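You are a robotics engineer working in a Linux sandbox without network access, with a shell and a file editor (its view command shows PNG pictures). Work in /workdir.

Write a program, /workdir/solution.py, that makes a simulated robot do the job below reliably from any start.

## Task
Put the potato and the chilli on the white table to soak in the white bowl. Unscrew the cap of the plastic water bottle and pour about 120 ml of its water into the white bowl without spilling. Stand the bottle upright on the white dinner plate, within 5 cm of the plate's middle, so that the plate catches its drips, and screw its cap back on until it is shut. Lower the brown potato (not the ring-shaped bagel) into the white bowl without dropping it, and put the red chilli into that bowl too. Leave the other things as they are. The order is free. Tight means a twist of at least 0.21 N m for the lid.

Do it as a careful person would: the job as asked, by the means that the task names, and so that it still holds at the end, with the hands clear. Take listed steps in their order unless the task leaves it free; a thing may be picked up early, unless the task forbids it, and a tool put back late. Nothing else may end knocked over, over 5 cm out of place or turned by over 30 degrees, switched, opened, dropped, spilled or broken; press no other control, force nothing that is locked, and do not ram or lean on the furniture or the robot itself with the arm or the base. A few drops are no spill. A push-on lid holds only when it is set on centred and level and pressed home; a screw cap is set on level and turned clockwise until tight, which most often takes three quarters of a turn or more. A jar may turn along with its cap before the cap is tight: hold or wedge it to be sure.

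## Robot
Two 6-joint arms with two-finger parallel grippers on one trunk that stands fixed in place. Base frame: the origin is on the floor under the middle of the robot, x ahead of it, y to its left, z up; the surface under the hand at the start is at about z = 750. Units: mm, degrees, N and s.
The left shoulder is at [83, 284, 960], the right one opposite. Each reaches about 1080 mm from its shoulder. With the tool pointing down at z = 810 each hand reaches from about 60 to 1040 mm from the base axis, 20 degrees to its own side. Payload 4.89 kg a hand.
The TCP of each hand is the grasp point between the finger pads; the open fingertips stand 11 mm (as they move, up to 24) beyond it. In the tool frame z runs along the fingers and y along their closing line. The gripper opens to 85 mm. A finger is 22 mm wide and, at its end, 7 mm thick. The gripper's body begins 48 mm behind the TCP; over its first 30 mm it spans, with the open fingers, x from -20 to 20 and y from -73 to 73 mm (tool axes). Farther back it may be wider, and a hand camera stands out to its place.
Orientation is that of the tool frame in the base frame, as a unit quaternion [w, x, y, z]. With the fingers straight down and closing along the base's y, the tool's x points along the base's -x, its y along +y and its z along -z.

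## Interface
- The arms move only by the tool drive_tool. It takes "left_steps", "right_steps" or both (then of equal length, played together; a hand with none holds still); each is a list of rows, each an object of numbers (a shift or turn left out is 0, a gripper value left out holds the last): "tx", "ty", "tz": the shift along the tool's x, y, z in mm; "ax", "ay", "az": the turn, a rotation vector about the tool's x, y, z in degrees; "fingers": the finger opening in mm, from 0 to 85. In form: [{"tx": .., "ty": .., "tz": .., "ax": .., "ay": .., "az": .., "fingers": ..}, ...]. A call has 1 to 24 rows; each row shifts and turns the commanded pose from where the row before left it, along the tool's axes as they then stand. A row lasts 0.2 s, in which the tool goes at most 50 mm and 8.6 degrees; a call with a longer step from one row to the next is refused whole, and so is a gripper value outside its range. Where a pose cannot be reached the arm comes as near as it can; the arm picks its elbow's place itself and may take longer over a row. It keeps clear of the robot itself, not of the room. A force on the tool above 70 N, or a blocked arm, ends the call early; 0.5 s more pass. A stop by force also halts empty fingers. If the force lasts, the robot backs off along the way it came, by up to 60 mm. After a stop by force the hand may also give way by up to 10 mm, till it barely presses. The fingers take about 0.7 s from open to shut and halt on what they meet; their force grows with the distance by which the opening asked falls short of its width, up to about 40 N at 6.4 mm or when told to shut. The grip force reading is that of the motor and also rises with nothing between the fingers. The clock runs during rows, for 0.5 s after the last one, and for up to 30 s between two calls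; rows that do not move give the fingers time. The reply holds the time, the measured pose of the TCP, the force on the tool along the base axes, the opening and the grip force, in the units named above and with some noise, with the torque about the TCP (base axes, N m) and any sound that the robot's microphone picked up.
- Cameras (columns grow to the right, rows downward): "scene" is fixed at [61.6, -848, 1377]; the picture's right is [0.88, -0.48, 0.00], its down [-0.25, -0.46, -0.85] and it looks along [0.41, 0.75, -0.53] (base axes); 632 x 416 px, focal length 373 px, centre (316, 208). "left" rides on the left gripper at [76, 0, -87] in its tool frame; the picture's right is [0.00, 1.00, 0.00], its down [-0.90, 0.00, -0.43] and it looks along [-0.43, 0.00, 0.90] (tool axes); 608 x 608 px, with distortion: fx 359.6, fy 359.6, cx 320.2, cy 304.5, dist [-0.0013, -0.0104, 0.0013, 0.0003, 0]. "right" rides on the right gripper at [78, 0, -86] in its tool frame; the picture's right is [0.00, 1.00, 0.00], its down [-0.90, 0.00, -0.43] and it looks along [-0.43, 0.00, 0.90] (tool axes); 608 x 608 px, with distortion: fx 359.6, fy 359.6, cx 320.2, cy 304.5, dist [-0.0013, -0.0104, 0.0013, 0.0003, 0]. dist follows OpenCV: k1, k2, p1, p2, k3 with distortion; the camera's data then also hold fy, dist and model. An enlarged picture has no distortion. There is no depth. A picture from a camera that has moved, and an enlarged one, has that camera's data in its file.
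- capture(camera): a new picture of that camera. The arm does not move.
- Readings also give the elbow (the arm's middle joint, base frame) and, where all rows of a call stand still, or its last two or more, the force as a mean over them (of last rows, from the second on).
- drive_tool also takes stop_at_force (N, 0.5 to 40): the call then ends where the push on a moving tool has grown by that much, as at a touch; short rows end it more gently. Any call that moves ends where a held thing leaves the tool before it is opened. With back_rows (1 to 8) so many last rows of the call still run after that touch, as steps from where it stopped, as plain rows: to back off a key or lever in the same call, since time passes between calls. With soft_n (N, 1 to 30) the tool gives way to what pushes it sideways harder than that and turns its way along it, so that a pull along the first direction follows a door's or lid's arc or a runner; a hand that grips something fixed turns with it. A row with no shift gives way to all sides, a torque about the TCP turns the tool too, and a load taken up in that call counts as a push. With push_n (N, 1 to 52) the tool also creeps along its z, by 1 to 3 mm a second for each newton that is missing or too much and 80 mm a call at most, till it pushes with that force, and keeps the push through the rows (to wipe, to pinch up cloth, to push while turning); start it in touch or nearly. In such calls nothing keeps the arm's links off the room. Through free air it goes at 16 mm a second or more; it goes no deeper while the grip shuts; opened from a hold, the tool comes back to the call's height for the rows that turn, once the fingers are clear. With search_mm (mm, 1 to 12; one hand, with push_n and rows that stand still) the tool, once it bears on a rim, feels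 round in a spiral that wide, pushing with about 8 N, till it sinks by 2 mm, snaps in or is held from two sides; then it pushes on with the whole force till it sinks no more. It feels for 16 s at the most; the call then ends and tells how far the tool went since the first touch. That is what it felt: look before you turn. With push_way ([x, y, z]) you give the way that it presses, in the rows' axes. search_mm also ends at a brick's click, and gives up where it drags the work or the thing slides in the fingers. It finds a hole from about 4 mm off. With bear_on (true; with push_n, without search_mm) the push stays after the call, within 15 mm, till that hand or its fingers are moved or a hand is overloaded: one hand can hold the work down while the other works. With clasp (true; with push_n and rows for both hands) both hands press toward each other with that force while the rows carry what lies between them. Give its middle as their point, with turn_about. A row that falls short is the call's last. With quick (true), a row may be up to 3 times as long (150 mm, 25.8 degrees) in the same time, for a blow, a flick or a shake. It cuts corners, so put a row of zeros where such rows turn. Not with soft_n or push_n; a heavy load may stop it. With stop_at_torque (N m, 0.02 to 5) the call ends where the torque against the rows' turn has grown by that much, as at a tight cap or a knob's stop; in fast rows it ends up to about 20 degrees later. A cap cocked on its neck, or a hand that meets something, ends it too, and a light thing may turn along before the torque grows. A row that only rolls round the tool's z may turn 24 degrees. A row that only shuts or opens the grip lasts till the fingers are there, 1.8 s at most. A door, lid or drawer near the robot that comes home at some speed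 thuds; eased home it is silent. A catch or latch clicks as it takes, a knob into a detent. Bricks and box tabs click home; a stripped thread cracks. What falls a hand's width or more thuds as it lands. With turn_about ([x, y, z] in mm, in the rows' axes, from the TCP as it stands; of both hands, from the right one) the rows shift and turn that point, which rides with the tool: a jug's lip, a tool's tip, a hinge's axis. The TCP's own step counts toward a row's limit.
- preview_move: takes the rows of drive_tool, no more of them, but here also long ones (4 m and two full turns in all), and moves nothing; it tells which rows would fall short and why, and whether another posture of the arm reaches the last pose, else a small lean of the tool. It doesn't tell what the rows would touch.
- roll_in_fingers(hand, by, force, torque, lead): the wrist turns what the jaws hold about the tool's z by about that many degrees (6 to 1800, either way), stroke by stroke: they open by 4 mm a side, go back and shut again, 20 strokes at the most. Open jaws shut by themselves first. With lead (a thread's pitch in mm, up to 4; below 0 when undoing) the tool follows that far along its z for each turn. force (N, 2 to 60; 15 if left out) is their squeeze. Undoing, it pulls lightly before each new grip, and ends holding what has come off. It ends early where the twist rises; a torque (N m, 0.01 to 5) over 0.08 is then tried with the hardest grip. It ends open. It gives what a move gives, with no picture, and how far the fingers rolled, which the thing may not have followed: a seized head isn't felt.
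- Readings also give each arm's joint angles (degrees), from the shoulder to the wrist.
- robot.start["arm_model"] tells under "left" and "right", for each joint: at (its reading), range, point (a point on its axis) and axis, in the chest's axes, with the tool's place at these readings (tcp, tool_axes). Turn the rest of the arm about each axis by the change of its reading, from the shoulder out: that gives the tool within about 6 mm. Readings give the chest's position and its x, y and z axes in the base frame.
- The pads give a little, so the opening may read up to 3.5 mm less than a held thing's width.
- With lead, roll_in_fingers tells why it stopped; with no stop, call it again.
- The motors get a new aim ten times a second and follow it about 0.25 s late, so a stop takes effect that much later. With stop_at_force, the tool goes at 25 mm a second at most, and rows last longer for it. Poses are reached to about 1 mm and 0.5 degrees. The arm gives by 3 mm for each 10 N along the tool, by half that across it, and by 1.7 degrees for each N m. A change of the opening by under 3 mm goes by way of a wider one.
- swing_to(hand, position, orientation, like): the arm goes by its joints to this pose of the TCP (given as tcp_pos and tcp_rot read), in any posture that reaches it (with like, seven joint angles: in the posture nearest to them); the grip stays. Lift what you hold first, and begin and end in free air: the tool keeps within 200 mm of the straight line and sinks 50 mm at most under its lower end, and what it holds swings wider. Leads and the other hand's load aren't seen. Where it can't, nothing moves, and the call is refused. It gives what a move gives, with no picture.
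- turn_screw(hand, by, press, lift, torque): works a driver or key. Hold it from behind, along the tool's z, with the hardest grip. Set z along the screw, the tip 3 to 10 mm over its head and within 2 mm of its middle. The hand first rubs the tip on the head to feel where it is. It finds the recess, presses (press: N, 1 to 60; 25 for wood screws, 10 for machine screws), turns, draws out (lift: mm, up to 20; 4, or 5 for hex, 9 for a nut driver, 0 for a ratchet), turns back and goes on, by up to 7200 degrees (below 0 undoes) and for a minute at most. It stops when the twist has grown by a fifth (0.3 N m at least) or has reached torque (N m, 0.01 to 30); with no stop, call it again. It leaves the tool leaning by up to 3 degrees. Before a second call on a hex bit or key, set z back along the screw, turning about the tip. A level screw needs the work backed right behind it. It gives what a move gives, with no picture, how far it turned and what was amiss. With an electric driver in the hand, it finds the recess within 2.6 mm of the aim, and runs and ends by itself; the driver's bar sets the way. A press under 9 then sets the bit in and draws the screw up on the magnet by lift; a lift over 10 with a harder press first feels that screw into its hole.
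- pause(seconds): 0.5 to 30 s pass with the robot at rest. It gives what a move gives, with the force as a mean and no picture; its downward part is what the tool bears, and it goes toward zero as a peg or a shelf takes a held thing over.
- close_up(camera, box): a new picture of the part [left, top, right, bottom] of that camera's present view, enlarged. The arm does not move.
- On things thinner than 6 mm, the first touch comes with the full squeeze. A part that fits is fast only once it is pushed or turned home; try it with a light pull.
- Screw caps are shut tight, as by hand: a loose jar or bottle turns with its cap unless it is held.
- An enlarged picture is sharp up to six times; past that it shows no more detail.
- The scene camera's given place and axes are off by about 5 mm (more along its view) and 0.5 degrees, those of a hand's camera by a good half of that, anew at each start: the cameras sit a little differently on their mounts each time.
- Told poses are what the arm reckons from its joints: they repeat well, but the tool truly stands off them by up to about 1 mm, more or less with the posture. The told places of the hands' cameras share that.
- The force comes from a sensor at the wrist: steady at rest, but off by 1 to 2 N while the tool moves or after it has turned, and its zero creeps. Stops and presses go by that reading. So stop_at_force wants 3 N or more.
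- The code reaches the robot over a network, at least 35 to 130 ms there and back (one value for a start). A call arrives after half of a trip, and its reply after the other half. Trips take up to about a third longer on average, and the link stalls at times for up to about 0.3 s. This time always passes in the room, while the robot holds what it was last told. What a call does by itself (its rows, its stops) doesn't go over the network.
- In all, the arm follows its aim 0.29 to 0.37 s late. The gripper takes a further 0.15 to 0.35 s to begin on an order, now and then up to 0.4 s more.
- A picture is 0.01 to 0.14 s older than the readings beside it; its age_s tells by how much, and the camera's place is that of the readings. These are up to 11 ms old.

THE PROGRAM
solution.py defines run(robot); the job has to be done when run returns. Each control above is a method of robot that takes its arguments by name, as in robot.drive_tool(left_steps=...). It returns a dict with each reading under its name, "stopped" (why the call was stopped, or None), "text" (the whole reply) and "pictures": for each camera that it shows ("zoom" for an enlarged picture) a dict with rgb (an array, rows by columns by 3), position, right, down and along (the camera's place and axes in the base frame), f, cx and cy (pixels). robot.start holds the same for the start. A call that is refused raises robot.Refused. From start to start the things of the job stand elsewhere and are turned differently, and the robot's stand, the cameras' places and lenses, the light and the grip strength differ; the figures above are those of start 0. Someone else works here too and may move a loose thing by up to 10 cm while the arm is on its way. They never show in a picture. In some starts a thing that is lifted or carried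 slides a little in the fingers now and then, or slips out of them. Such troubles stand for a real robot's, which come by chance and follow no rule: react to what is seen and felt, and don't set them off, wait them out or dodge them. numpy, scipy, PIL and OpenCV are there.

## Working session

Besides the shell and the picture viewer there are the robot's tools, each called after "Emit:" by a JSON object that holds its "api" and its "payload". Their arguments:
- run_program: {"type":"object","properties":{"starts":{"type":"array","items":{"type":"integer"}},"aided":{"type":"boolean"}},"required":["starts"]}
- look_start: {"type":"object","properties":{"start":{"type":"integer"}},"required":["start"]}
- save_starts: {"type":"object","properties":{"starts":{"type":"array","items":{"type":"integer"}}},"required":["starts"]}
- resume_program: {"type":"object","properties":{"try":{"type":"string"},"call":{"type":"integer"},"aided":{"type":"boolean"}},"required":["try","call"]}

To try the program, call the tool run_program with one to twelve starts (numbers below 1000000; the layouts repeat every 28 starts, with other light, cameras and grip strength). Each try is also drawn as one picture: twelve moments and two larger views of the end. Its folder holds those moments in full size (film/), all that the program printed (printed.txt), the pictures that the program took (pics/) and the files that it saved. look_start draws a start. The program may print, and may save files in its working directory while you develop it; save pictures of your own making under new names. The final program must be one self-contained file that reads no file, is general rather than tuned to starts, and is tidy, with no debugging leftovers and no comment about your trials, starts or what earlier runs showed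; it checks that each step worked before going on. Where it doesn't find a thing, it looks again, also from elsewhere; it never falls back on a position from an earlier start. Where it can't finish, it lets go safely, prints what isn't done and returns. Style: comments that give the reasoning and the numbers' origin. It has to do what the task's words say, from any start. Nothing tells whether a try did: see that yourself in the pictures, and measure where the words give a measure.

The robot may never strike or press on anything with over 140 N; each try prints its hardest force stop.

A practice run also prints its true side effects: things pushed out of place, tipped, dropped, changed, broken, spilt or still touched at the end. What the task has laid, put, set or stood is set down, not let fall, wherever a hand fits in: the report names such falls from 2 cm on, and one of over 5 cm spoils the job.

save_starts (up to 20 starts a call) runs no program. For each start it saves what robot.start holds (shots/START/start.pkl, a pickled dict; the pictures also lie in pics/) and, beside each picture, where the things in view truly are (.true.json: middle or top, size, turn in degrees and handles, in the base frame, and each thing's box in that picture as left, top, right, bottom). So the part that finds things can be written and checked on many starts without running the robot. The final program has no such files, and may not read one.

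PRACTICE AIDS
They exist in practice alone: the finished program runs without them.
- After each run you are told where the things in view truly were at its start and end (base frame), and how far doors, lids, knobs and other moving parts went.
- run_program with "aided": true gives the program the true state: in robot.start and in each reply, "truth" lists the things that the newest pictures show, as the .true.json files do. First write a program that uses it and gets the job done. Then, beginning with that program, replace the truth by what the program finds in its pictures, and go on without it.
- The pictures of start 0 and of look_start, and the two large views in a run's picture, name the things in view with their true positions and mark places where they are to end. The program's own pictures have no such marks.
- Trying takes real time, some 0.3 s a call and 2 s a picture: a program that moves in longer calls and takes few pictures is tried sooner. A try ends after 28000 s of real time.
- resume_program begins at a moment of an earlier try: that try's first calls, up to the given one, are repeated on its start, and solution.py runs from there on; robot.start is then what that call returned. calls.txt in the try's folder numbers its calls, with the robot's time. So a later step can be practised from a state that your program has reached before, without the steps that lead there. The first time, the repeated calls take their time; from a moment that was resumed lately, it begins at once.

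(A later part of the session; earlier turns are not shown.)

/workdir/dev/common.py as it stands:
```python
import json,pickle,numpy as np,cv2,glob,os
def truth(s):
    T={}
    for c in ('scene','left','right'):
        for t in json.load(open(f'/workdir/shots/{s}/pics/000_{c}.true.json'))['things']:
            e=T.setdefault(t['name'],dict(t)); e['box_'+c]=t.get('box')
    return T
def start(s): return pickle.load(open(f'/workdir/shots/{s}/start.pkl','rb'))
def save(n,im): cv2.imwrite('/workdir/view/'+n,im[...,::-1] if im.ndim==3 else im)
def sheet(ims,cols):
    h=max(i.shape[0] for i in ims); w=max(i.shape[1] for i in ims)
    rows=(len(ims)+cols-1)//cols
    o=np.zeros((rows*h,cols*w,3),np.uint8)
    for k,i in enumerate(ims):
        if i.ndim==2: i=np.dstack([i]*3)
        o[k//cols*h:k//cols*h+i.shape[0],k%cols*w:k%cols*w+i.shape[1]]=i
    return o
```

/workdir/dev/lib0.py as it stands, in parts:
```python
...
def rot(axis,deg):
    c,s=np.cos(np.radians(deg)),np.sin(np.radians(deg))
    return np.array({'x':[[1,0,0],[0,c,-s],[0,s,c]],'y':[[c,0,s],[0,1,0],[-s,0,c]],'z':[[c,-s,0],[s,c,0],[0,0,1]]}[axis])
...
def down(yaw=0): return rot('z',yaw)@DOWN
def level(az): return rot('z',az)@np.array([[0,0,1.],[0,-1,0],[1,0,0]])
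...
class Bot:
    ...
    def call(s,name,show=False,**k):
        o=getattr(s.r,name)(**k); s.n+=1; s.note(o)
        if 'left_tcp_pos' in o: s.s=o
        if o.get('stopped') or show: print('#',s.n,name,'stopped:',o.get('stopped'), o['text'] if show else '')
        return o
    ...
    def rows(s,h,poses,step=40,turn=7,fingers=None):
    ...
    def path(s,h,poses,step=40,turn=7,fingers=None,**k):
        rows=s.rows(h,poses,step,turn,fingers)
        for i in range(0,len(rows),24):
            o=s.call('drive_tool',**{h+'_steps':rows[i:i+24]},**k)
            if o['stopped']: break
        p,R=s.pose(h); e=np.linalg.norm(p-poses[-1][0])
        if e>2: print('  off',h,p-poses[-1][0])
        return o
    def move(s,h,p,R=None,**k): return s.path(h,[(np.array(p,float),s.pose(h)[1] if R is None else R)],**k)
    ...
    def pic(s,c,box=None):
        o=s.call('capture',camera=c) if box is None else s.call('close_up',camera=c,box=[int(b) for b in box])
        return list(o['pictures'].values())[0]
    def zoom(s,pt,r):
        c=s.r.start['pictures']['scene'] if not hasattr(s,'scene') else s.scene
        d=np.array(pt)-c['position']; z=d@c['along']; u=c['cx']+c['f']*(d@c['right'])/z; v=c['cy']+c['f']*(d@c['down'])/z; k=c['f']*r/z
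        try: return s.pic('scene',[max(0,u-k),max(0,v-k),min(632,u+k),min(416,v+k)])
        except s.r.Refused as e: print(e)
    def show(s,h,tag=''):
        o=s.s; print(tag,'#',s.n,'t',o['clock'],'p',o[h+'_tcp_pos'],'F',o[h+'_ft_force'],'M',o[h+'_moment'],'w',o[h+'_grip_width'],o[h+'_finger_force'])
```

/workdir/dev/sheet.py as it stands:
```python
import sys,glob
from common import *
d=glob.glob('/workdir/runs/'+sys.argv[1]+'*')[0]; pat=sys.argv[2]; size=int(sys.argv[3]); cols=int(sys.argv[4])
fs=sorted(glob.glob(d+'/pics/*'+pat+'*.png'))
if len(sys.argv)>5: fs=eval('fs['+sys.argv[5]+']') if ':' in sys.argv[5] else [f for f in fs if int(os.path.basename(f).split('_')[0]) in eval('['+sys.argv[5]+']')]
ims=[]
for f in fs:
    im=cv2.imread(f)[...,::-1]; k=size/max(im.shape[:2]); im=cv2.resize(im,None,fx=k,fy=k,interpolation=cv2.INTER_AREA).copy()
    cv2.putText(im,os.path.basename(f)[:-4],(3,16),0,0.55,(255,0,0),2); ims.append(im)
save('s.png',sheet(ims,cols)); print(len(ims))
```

View /workdir/view/s1.png

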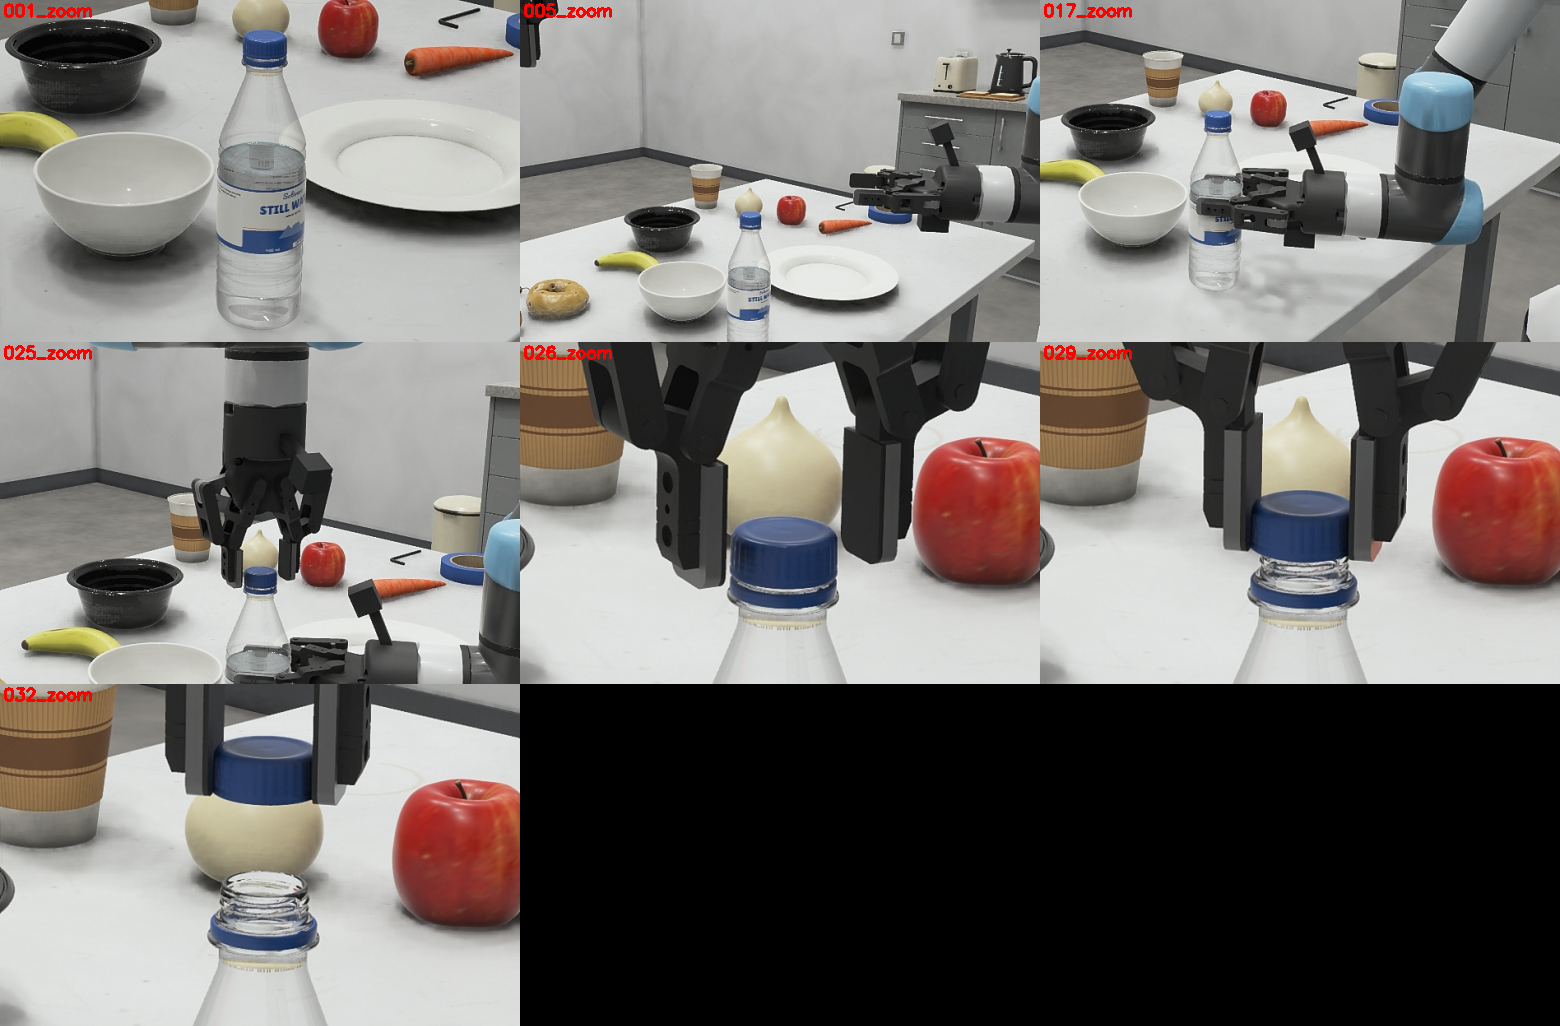

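View /workdir/view/s.png

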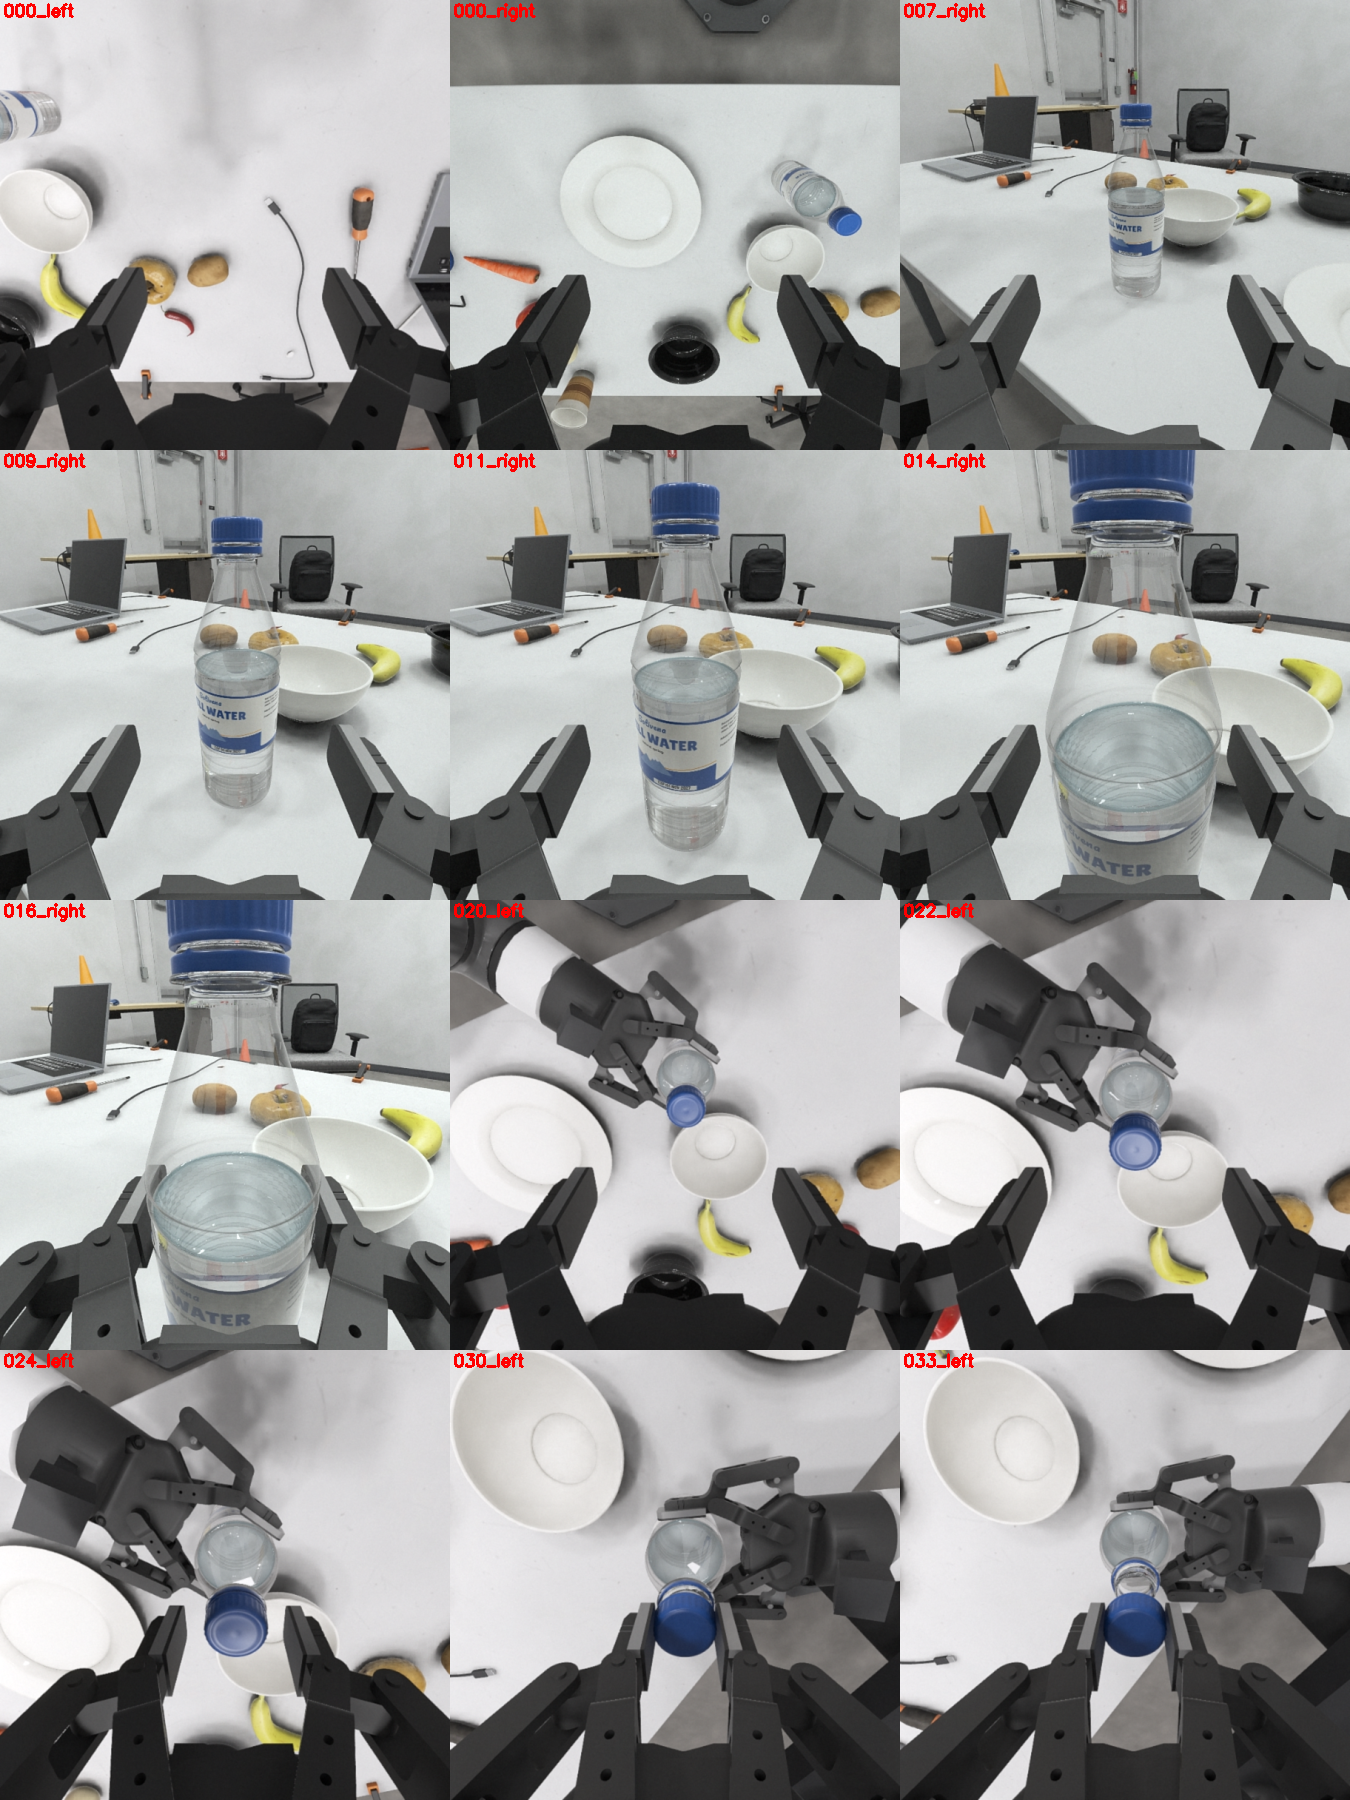

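```bash
cd /workdir/dev; cat > e2.py <<'E'
def run(robot):
    b=Bot(robot); T=b.T; b.scene=b.pic('scene')
    B=np.array(T['still water bottle']['centre']); W=np.array(T['cereal bowl']['centre']); P=np.array(T['dinner plate']['centre'])
    H,C='right','left'
    b.move(C,[600,150,1100]); b.move(C,[740,170,1000],down(90))
    g,R=b.pose(H); b.pic(H)
    b.call('pause',seconds=2,show=True)
    b.move(H,g+[0,0,100],step=15); b.call('pause',seconds=2); b.show(H,'lifted'); b.pic(H)
    az=15; R=level(az)
    def pose(t,h):
        Q=R@rot('z',-t)   # top goes to tool -y = left
        lip=np.array([98,-12,0.]); d=-R[:,1]
        return np.array([W[0],W[1],h])-15*d-Q@lip,Q
    b.path(H,[pose(0,1063)],step=20,turn=4); b.call('pause',seconds=2); b.show(H,'over'); b.pic(C)
    b.path(H,[pose(t,np.interp(t,[0,30,60,72],[1063,1020,910,865])) for t in range(4,73,4)],step=20,turn=4.1)
    b.call('pause',seconds=2); b.show(H,'72'); b.pic(H); b.zoom(W+[0,-40,60],130)
    for t in (75,77,78,79,80,81,82,83,84,85):
        b.path(H,[pose(t,865)],turn=0.5)
        for k in range(2):
            b.call('pause',seconds=2); b.show(H,str(t))
        b.pic(H); b.pic(C); print('   ',np.degrees(np.arccos(b.pose(H)[1][2,0])),T['still water bottle'])
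        if t in(80,83): b.zoom(W+[0,-40,60],130)
    b.path(H,[pose(t,np.interp(t,[0,30,60,72],[1063,1020,910,865])) for t in range(80,-1,-4)],step=20,turn=4.1)
    b.call('pause',seconds=2); b.show(H,'back'); b.pic(H); b.pic(C); b.zoom(W,100)
    print(T)
E
cat lib0.py e2.py > ../solution.py
```

```text
(no output)
```

Emit:
{"api": "resume_program", "payload": {"try": "003_start14", "call": 29, "aided": true}}

```text
start 14: the program ran to its end; ended at 147 s after 72 calls; force stops 0; side effects: cold water bottle is still touched; cold water bottle/cap is still touched; picture: runs/004_start14/film.png
truly, at the start (base frame, mm): still water bottle middle [586.0, 6.0, 856.0], turned -92.0 degrees; cereal bowl middle [737.0, 4.0, 784.0], turned 59.0 degrees; dinner plate middle [644.0, -292.0, 762.0], turned 75.0 degrees; potato middle [881.0, 264.0, 774.0], turned 107.0 degrees; chilli middle [1024.0, 190.0, 759.0], turned -145.0 degrees; lid middle [586.0, 6.0, 960.0], turned -92.0 degrees; wide usb plug middle [746.0, 388.0, 753.0], turned -140.0 degrees
truly, at the end (base frame, mm): still water bottle middle [744.0, -22.0, 955.0], turned -112.0 degrees; cereal bowl middle [738.0, 16.0, 784.0], turned 61.0 degrees; dinner plate middle [644.0, -292.0, 762.0], turned 75.0 degrees; potato middle [881.0, 264.0, 774.0], turned 107.0 degrees; chilli middle [1024.0, 190.0, 759.0], turned -145.0 degrees; lid middle [740.0, 171.0, 983.0], turned -163.0 degrees; banana middle [945.0, -58.0, 766.0]; raisin bagel middle [910.0, 143.0, 769.0]; takeout bowl middle [1019.0, -192.0, 785.0], turned 0.0 degrees
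aw': -156.0, 'tilt': 83, 'foot_top_z': [805.0, 920.0]}
84 # 59 t 129.6 p [766.4, -106.2, 866.6] F [-4.3, 5.9, 0.2] M [0.03, 0.54, -0.91] w 62.9 33.5
84 # 60 t 132.2 p [766.4, -106.2, 866.6] F [-4.6, 5.7, 0.6] M [0.02, 0.58, -0.9] w 62.9 33.4
    83.95122713681383 {'name': 'still water bottle', 'centre': [767.0, -113.0, 865.0], 'size': [64.0, 64.0, 213.0], 'yaw': -157.0, 'tilt': 84, 'foot_top_z': [809.0, 920.0]}
85 # 64 t 136.3 p [765.4, -105.7, 868.9] F [-4.5, 6.4, -0.3] M [0.06, 0.45, -0.97] w 62.9 33.4
85 # 65 t 138.9 p [765.4, -105.6, 868.9] F [-4.9, 5.9, -0.3] M [0.06, 0.43, -0.92] w 62.9 33.6
    84.95807348014085 {'name': 'still water bottle', 'centre': [767.0, -113.0, 867.0], 'size': [64.0, 64.0, 213.0], 'yaw': -159.0, 'tilt': 85, 'foot_top_z': [813.0, 921.0]}
back # 69 t 146.8 p [744.6, -22.1, 964.7] F [-1.6, 3.7, -0.6] M [-0.13, 0.33, -0.5] w 62.9 33.4
{'still water bottle': {'name': 'still water bottle', 'centre': [744.0, -22.0, 955.0], 'size': [64.0, 64.0, 213.0], 'yaw': -112.0, 'tilt': 0, 'foot_top_z': [849.0, 1062.0]}, 'cereal bowl': {'name': 'cereal bowl', 'centre': [738.0, 16.0, 784.0], 'size': [150.0, 148.0, 68.0], 'yaw': 61.0, 'tilt': 0, 'foot_top_z': [750.0, 818.0]}, 'dinner plate': {'name': 'dinner plate', 'centre': [644.0, -292.0, 762.0], 'size': [270.0, 266.0, 25.0], 'yaw': 75.0, 'tilt': 0, 'foot_top_z': [750.0, 775.0]}, 'potato': {'name': 'potato', 'centre': [881.0, 264.0, 774.0], 'size': [85.0, 61.0, 48.0], 'yaw': 107.0, 'tilt': 0, 'foot_top_z': [750.0, 798.0]}, 'chilli': {'name': 'chilli', 'centre': [1024.0, 190.0, 759.0], 'size': [110.0, 37.0, 18.0], 'yaw': -145.0, 'tilt': 1, 'foot_top_z': [749.0, 769.0]}, 'lid': {'name': 'lid', 'centre': [740.0, 171.0, 983.0], 'size': [32.0, 32.0, 13.0], 'yaw': -163.0, 'tilt': 0, 'foot_top_z': [977.0, 990.0]}, 'raisin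 bagel': {'name': 'raisin bagel', 'centre': [910.0, 143.0, 769.0], 'corners': [[893.0, 192.0, 765.0], [861.0, 119.0, 766.0], [931.0, 95.0, 771.0], [958.0, 163.0, 771.0]], 'top_z': 792.0}, 'banana': {'name': 'banana', 'centre': [945.0, -58.0, 766.0], 'corners': [[1006.0, -2.0, 768.0], [846.0, -48.0, 766.0], [887.0, -78.0, 764.0], [1007.0, -40.0, 763.0]], 'top_z': 785.0}, 'wide usb plug': {'name': 'wide usb plug', 'centre': [746.0, 388.0, 753.0], 'size': [36.0, 15.0, 7.0], 'yaw': -140.0, 'tilt': 0, 'foot_top_z': [750.0, 757.0]}, 'takeout bowl': {'name': 'takeout bowl', 'centre': [1019.0, -192.0, 785.0], 'size': [171.0, 171.0, 70.0], 'yaw': 0.0, 'tilt': 0, 'foot_top_z': [750.0, 820.0]}}
```

```bash
cd /workdir; grep -v "name'" runs/004_start14/printed.txt | grep -v "^left\|chest" | cut -c1-200; cd dev; python3 sheet.py 004 zoom 520 2; cp ../view/s.png ../view/s1.png;  python3 sheet.py 004 'right' 400 4 '::2'; cp ../view/s.png ../view/s2.png;  python3 sheet.py 004 'left' 400 4 '::-3'; python3 -c "
import cv2,numpy as np
a=cv2.imread('../view/s2.png');b=cv2.imread('../view/s.png')[:400];cv2.imwrite('../view/s.png',np.vstack([a,b]))"
```

```text
# 5 pause stopped: None clock: 53.6
right_tcp_pos: [586.6, 6.2, 865.4]
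right_tcp_rot: [-0.213, 0.675, 0.212, 0.674]
right_ft_force: [-0.8, 2.3, 2.8]
right_mean force: [-0.83, 2.64, 2.61]
right_moment: [-0.28, 0.37, -0.2]
right_grip_width: 62.9
right_finger_force: 33.0
right_joint angles: [23.3, 33.6, 0.0, 119.0, 62.5, -78.3, 0.0]
right_elbow: [273.2, -321.2, 1314.0]
lifted # 7 t 58.4 p [586.6, 6.2, 965.5] F [-0.4, 2.9, -1.8] M [-0.22, 0.28, -0.3] w 62.9 33.1
over # 10 t 63.4 p [744.3, -22.2, 964.2] F [-2.1, 4.6, -1.2] M [-0.14, 0.4, -0.63] w 62.9 33.9
72 # 13 t 70.5 p [764.7, -104.1, 846.5] F [-3.9, 6.1, -0.5] M [0.1, 0.48, -0.91] w 62.9 33.5
75 # 17 t 75.5 p [766.9, -105.2, 850.6] F [-3.8, 6.2, -0.8] M [0.07, 0.51, -0.91] w 62.9 33.8
75 # 18 t 78.0 p [766.9, -105.2, 850.6] F [-4.1, 5.6, -0.6] M [0.06, 0.55, -0.83] w 62.9 33.9
77 # 22 t 82.4 p [765.7, -105.2, 855.0] F [-4.5, 5.7, -0.7] M [0.07, 0.53, -0.89] w 62.9 33.5
77 # 23 t 85.0 p [765.7, -105.2, 855.0] F [-4.6, 6.0, -0.5] M [0.06, 0.56, -0.92] w 62.9 33.4
78 # 27 t 89.2 p [767.4, -105.1, 856.3] F [-4.4, 5.9, -1.0] M [0.09, 0.47, -0.91] w 62.9 33.1
78 # 28 t 91.8 p [767.4, -105.1, 856.3] F [-4.4, 5.9, -1.2] M [0.09, 0.44, -0.9] w 62.9 33.5
79 # 32 t 96.2 p [765.4, -105.9, 858.1] F [-3.8, 5.3, -0.4] M [0.06, 0.57, -0.79] w 62.9 32.9
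79 # 33 t 98.8 p [765.4, -105.9, 858.1] F [-4.1, 5.5, -0.6] M [0.08, 0.53, -0.81] w 62.9 33.3
80 # 37 t 102.9 p [766.7, -105.4, 860.1] F [-4.4, 5.7, -1.1] M [0.08, 0.46, -0.87] w 62.9 33.8
80 # 38 t 105.5 p [766.7, -105.4, 860.1] F [-4.6, 5.4, -1.2] M [0.09, 0.44, -0.85] w 62.9 34.2
81 # 43 t 109.8 p [766.0, -105.9, 861.7] F [-4.5, 5.7, -0.3] M [0.06, 0.56, -0.89] w 62.9 32.9
81 # 44 t 112.3 p [766.0, -105.9, 861.7] F [-4.4, 5.4, -0.1] M [0.06, 0.59, -0.83] w 62.9 33.8
82 # 48 t 116.5 p [766.2, -106.0, 863.3] F [-4.3, 5.5, -0.4] M [0.06, 0.51, -0.85] w 62.9 33.3
82 # 49 t 119.1 p [766.2, -106.0, 863.3] F [-4.5, 5.6, -0.7] M [0.07, 0.46, -0.86] w 62.9 33.6
83 # 53 t 123.0 p [766.9, -105.5, 864.4] F [-4.5, 5.4, 0.0] M [0.04, 0.55, -0.84] w 62.9 33.3
83 # 54 t 125.6 p [766.9, -105.5, 864.4] F [-4.9, 5.5, 0.2] M [0.05, 0.56, -0.86] w 62.9 33.7
84 # 59 t 129.6 p [766.4, -106.2, 866.6] F [-4.3, 5.9, 0.2] M [0.03, 0.54, -0.91] w 62.9 33.5
84 # 60 t 132.2 p [766.4, -106.2, 866.6] F [-4.6, 5.7, 0.6] M [0.02, 0.58, -0.9] w 62.9 33.4
85 # 64 t 136.3 p [765.4, -105.7, 868.9] F [-4.5, 6.4, -0.3] M [0.06, 0.45, -0.97] w 62.9 33.4
85 # 65 t 138.9 p [765.4, -105.6, 868.9] F [-4.9, 5.9, -0.3] M [0.06, 0.43, -0.92] w 62.9 33.6
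back # 69 t 146.8 p [744.6, -22.1, 964.7] F [-1.6, 3.7, -0.6] M [-0.13, 0.33, -0.5] w 62.9 33.4
4
7
5
```

View /workdir/view/s1.png

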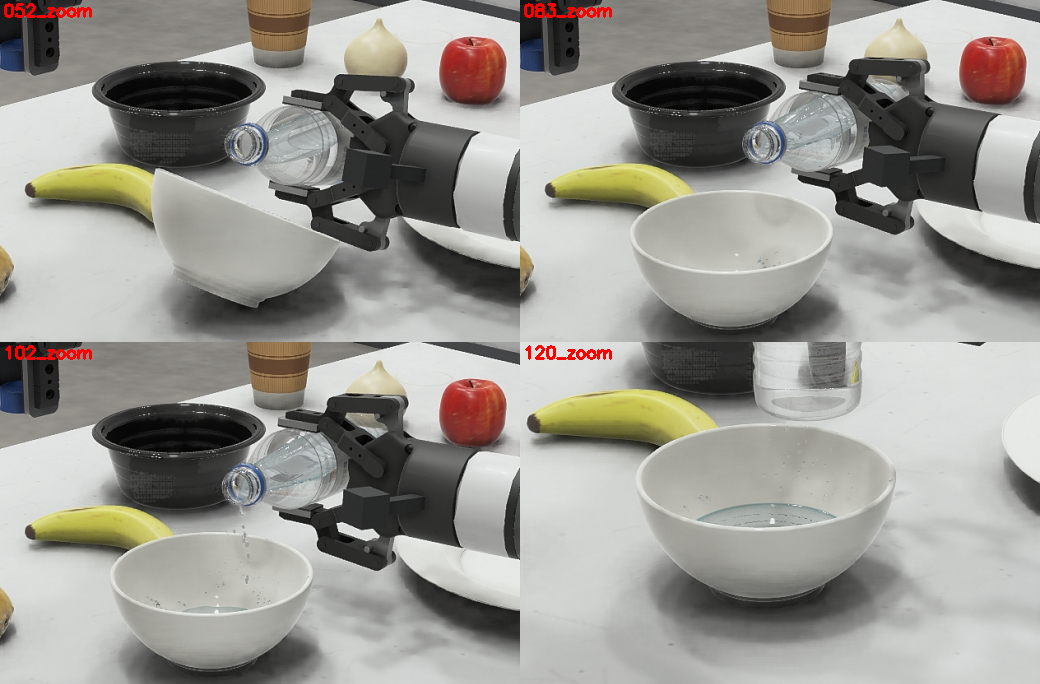

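View /workdir/view/s.png

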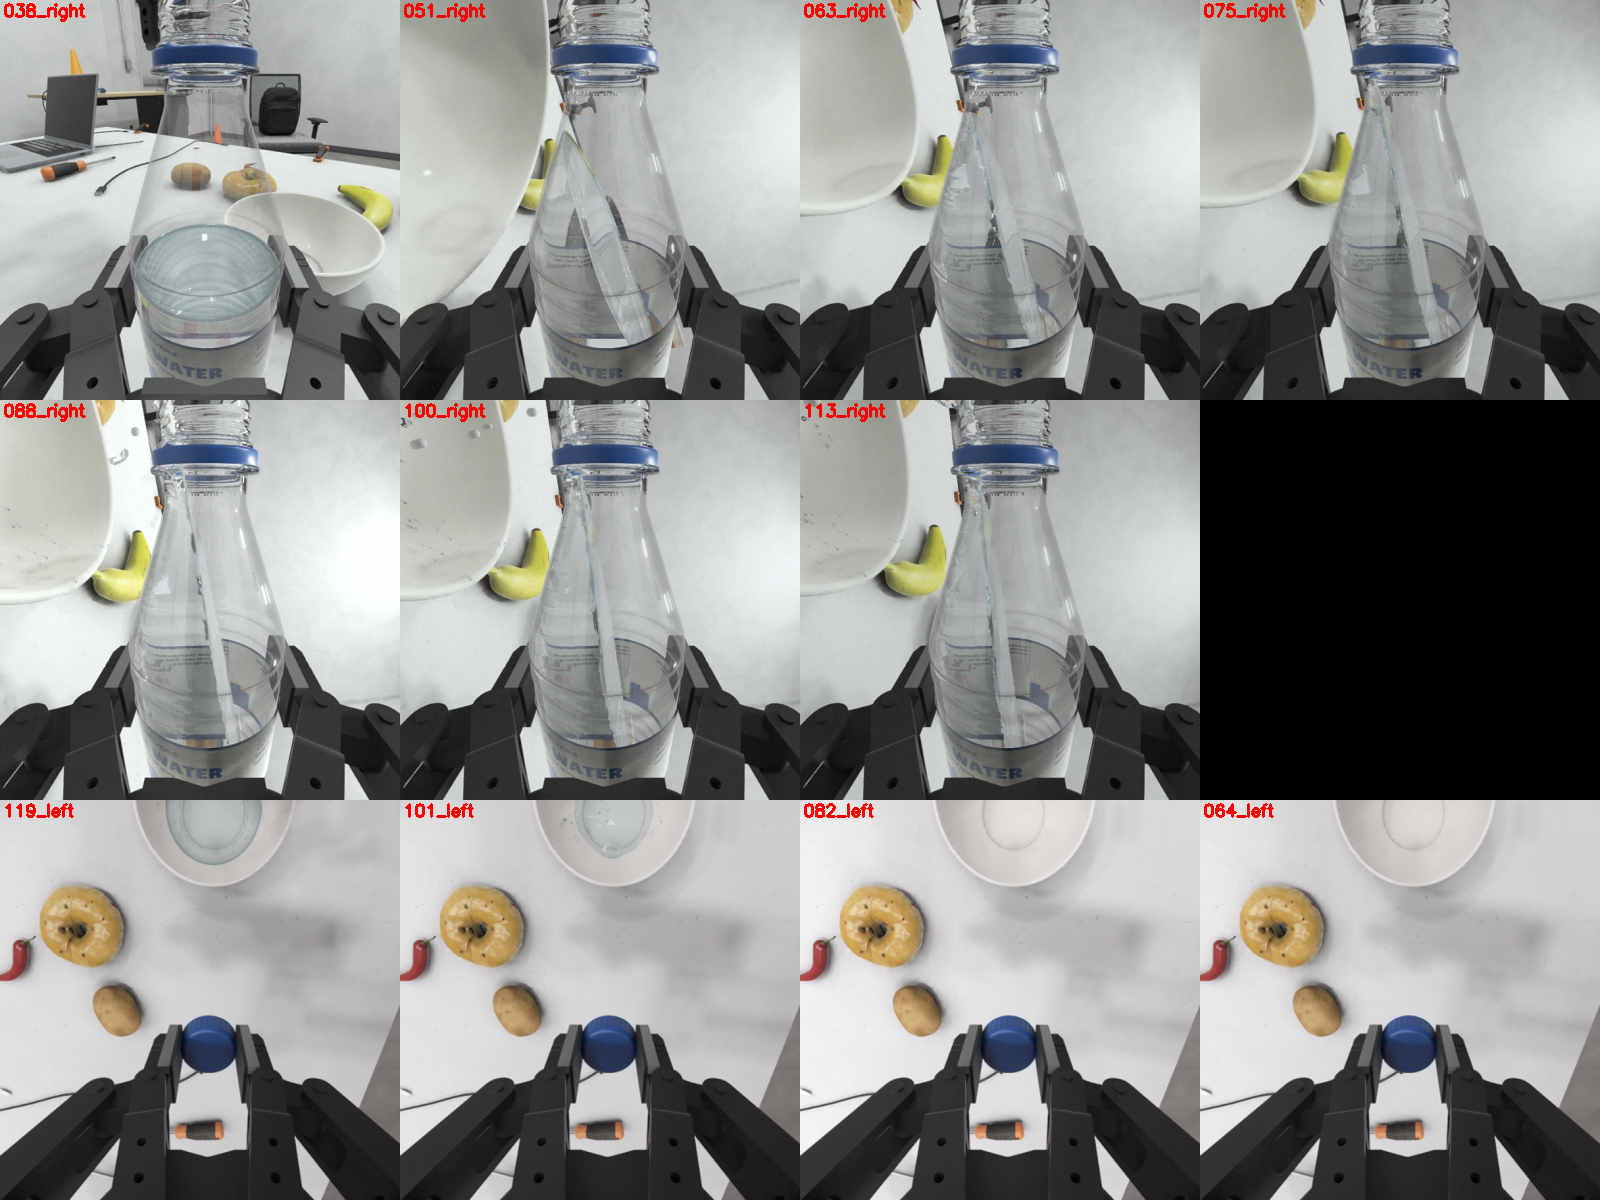

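```bash
cd /workdir; ls -la --time-style=full-iso runs/004_start14/pics | grep png | awk '{print $7,$9}' | tr '\n' ' ' | cut -c1-600; echo; cat runs/004_start14/pics/120_zoom.json; echo; cat runs/004_start14/pics/118_right.json; cd dev; python3 -c "
from common import *
d='../runs/004_start14/pics/'
a=cv2.imread(d+'038_right.png');b=cv2.imread(d+'118_right.png');c=cv2.imread(d+'119_left.png')
print(cv2.imread(d+'120_zoom.png').shape)
f=lambda i:cv2.resize(i,None,fx=2,fy=2,interpolation=cv2.INTER_CUBIC)
save('s.png',sheet([f(a[:,150:480]),f(b[:,150:480])],2)[...,::-1])
"
```

```text
00:00:00.000000000 034_left.png 00:00:00.000000000 035_scene.png 00:00:00.000000000 038_right.png 00:00:00.000000000 043_right.png 00:00:00.000000000 047_left.png 00:00:00.000000000 051_right.png 00:00:00.000000000 052_zoom.png 00:00:00.000000000 057_right.png 00:00:00.000000000 058_left.png 00:00:00.000000000 063_right.png 00:00:00.000000000 064_left.png 00:00:00.000000000 069_right.png 00:00:00.000000000 070_left.png 00:00:00.000000000 075_right.png 00:00:00.000000000 076_left.png 00:00:00.000000000 081_right.png 00:00:00.000000000 082_left.png 00:00:00.000000000 083_zoom.png 00:00:00.000000

{"position": [61.9, 623.2, 1217.3], "right": [-0.7188, -0.6953, 0.0], "down": [-0.1763, 0.1822, -0.9673], "along": [0.6725, -0.6953, -0.2536], "f": 2065.6, "cx": 432.8, "cy": -178.8, "age_s": 0.126}
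{"position": [661.5, -43.6, 1041.0], "right": [0.2589, -0.9659, 0.0049], "down": [-0.4188, -0.1168, -0.9005], "along": [0.8704, 0.2311, -0.4347], "f": 359.6, "cx": 320.2, "cy": 304.5, "fy": 359.6, "dist": [-0.0013, -0.0104, 0.0013, 0.0003, 0], "model": "radial", "age_s": 0.132}(416, 632, 3)
```

View /workdir/view/s.png

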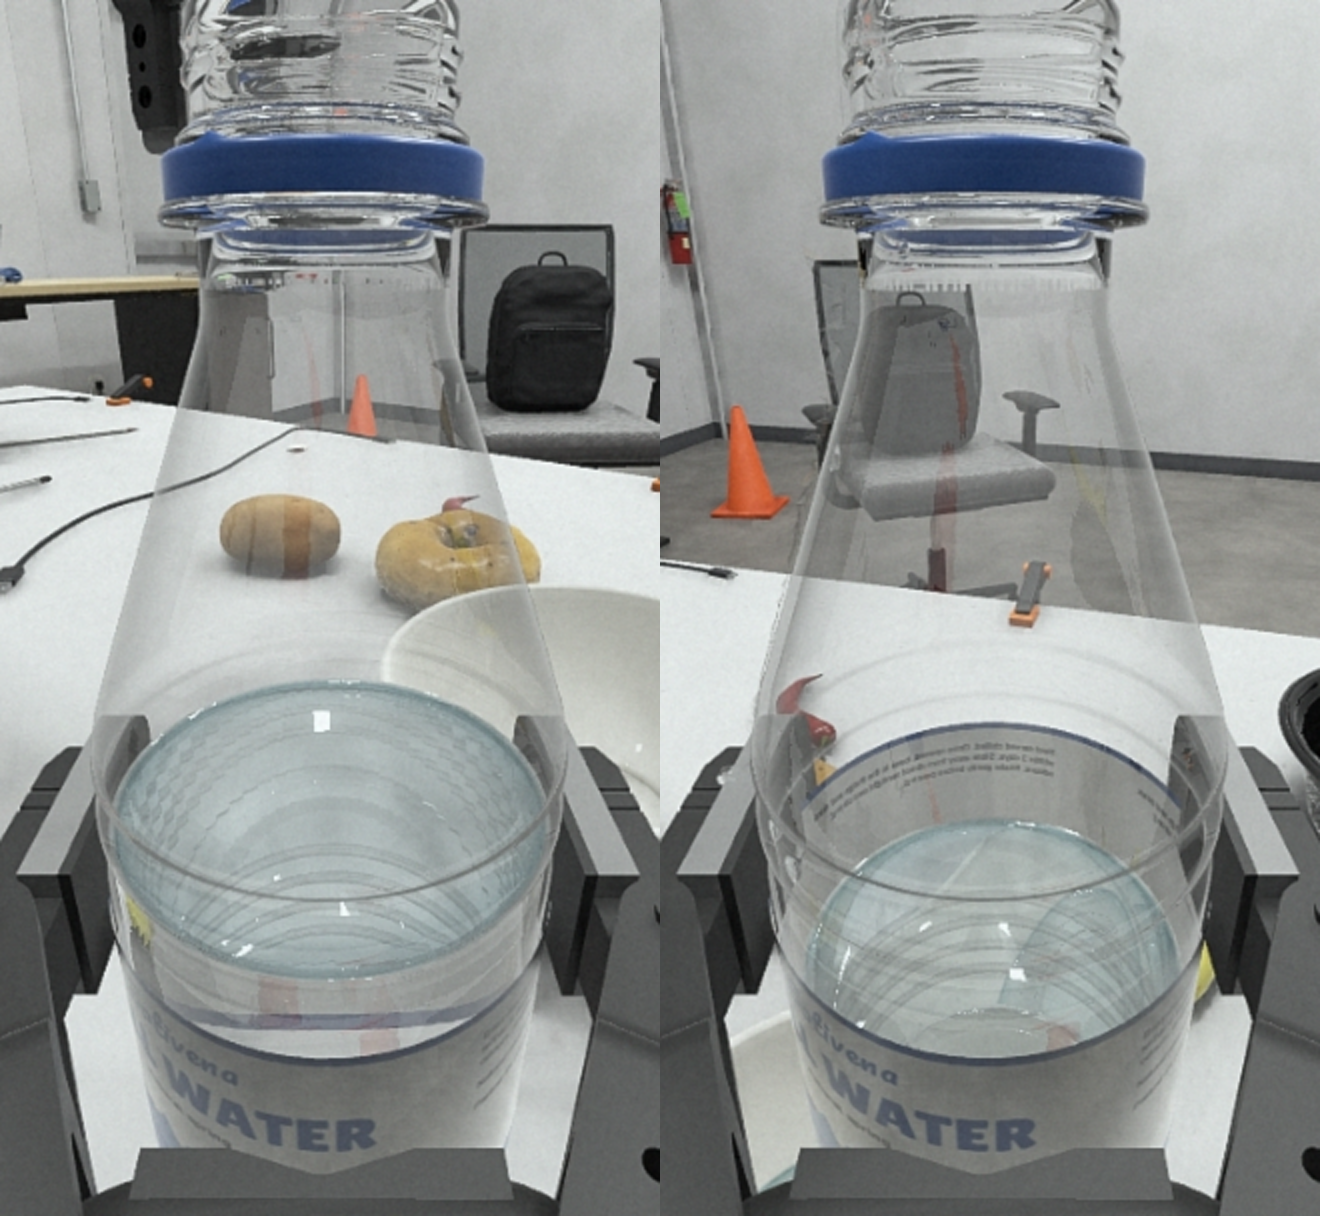

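```bash
cd /workdir/dev; cat > e3.py <<'E'
import time
def both(b,L,Rr):
    a=b.rows('left',[L],45,8); c=b.rows('right',[Rr],45,8); n=max(len(a),len(c))
    b.call('drive_tool',left_steps=a+[{}]*(n-len(a)+1),right_steps=c+[{}]*(n-len(c)+1))
def run(robot):
    b=Bot(robot); t0=time.time(); ts=[]
    for x,z,tilt in ((400,1320,0),(720,1300,8)):
        R=rot('y',-tilt)@down()
        both(b,([x,250,z],R),([x,-250,z],R)); ts.append(time.time()-t0)
        b.pic('left'); b.pic('right'); ts.append(time.time()-t0)
    print('T',round(t0%10000),np.round(ts,1))
E
cat lib0.py e3.py > ../solution.py
```

```text
(no output)
```

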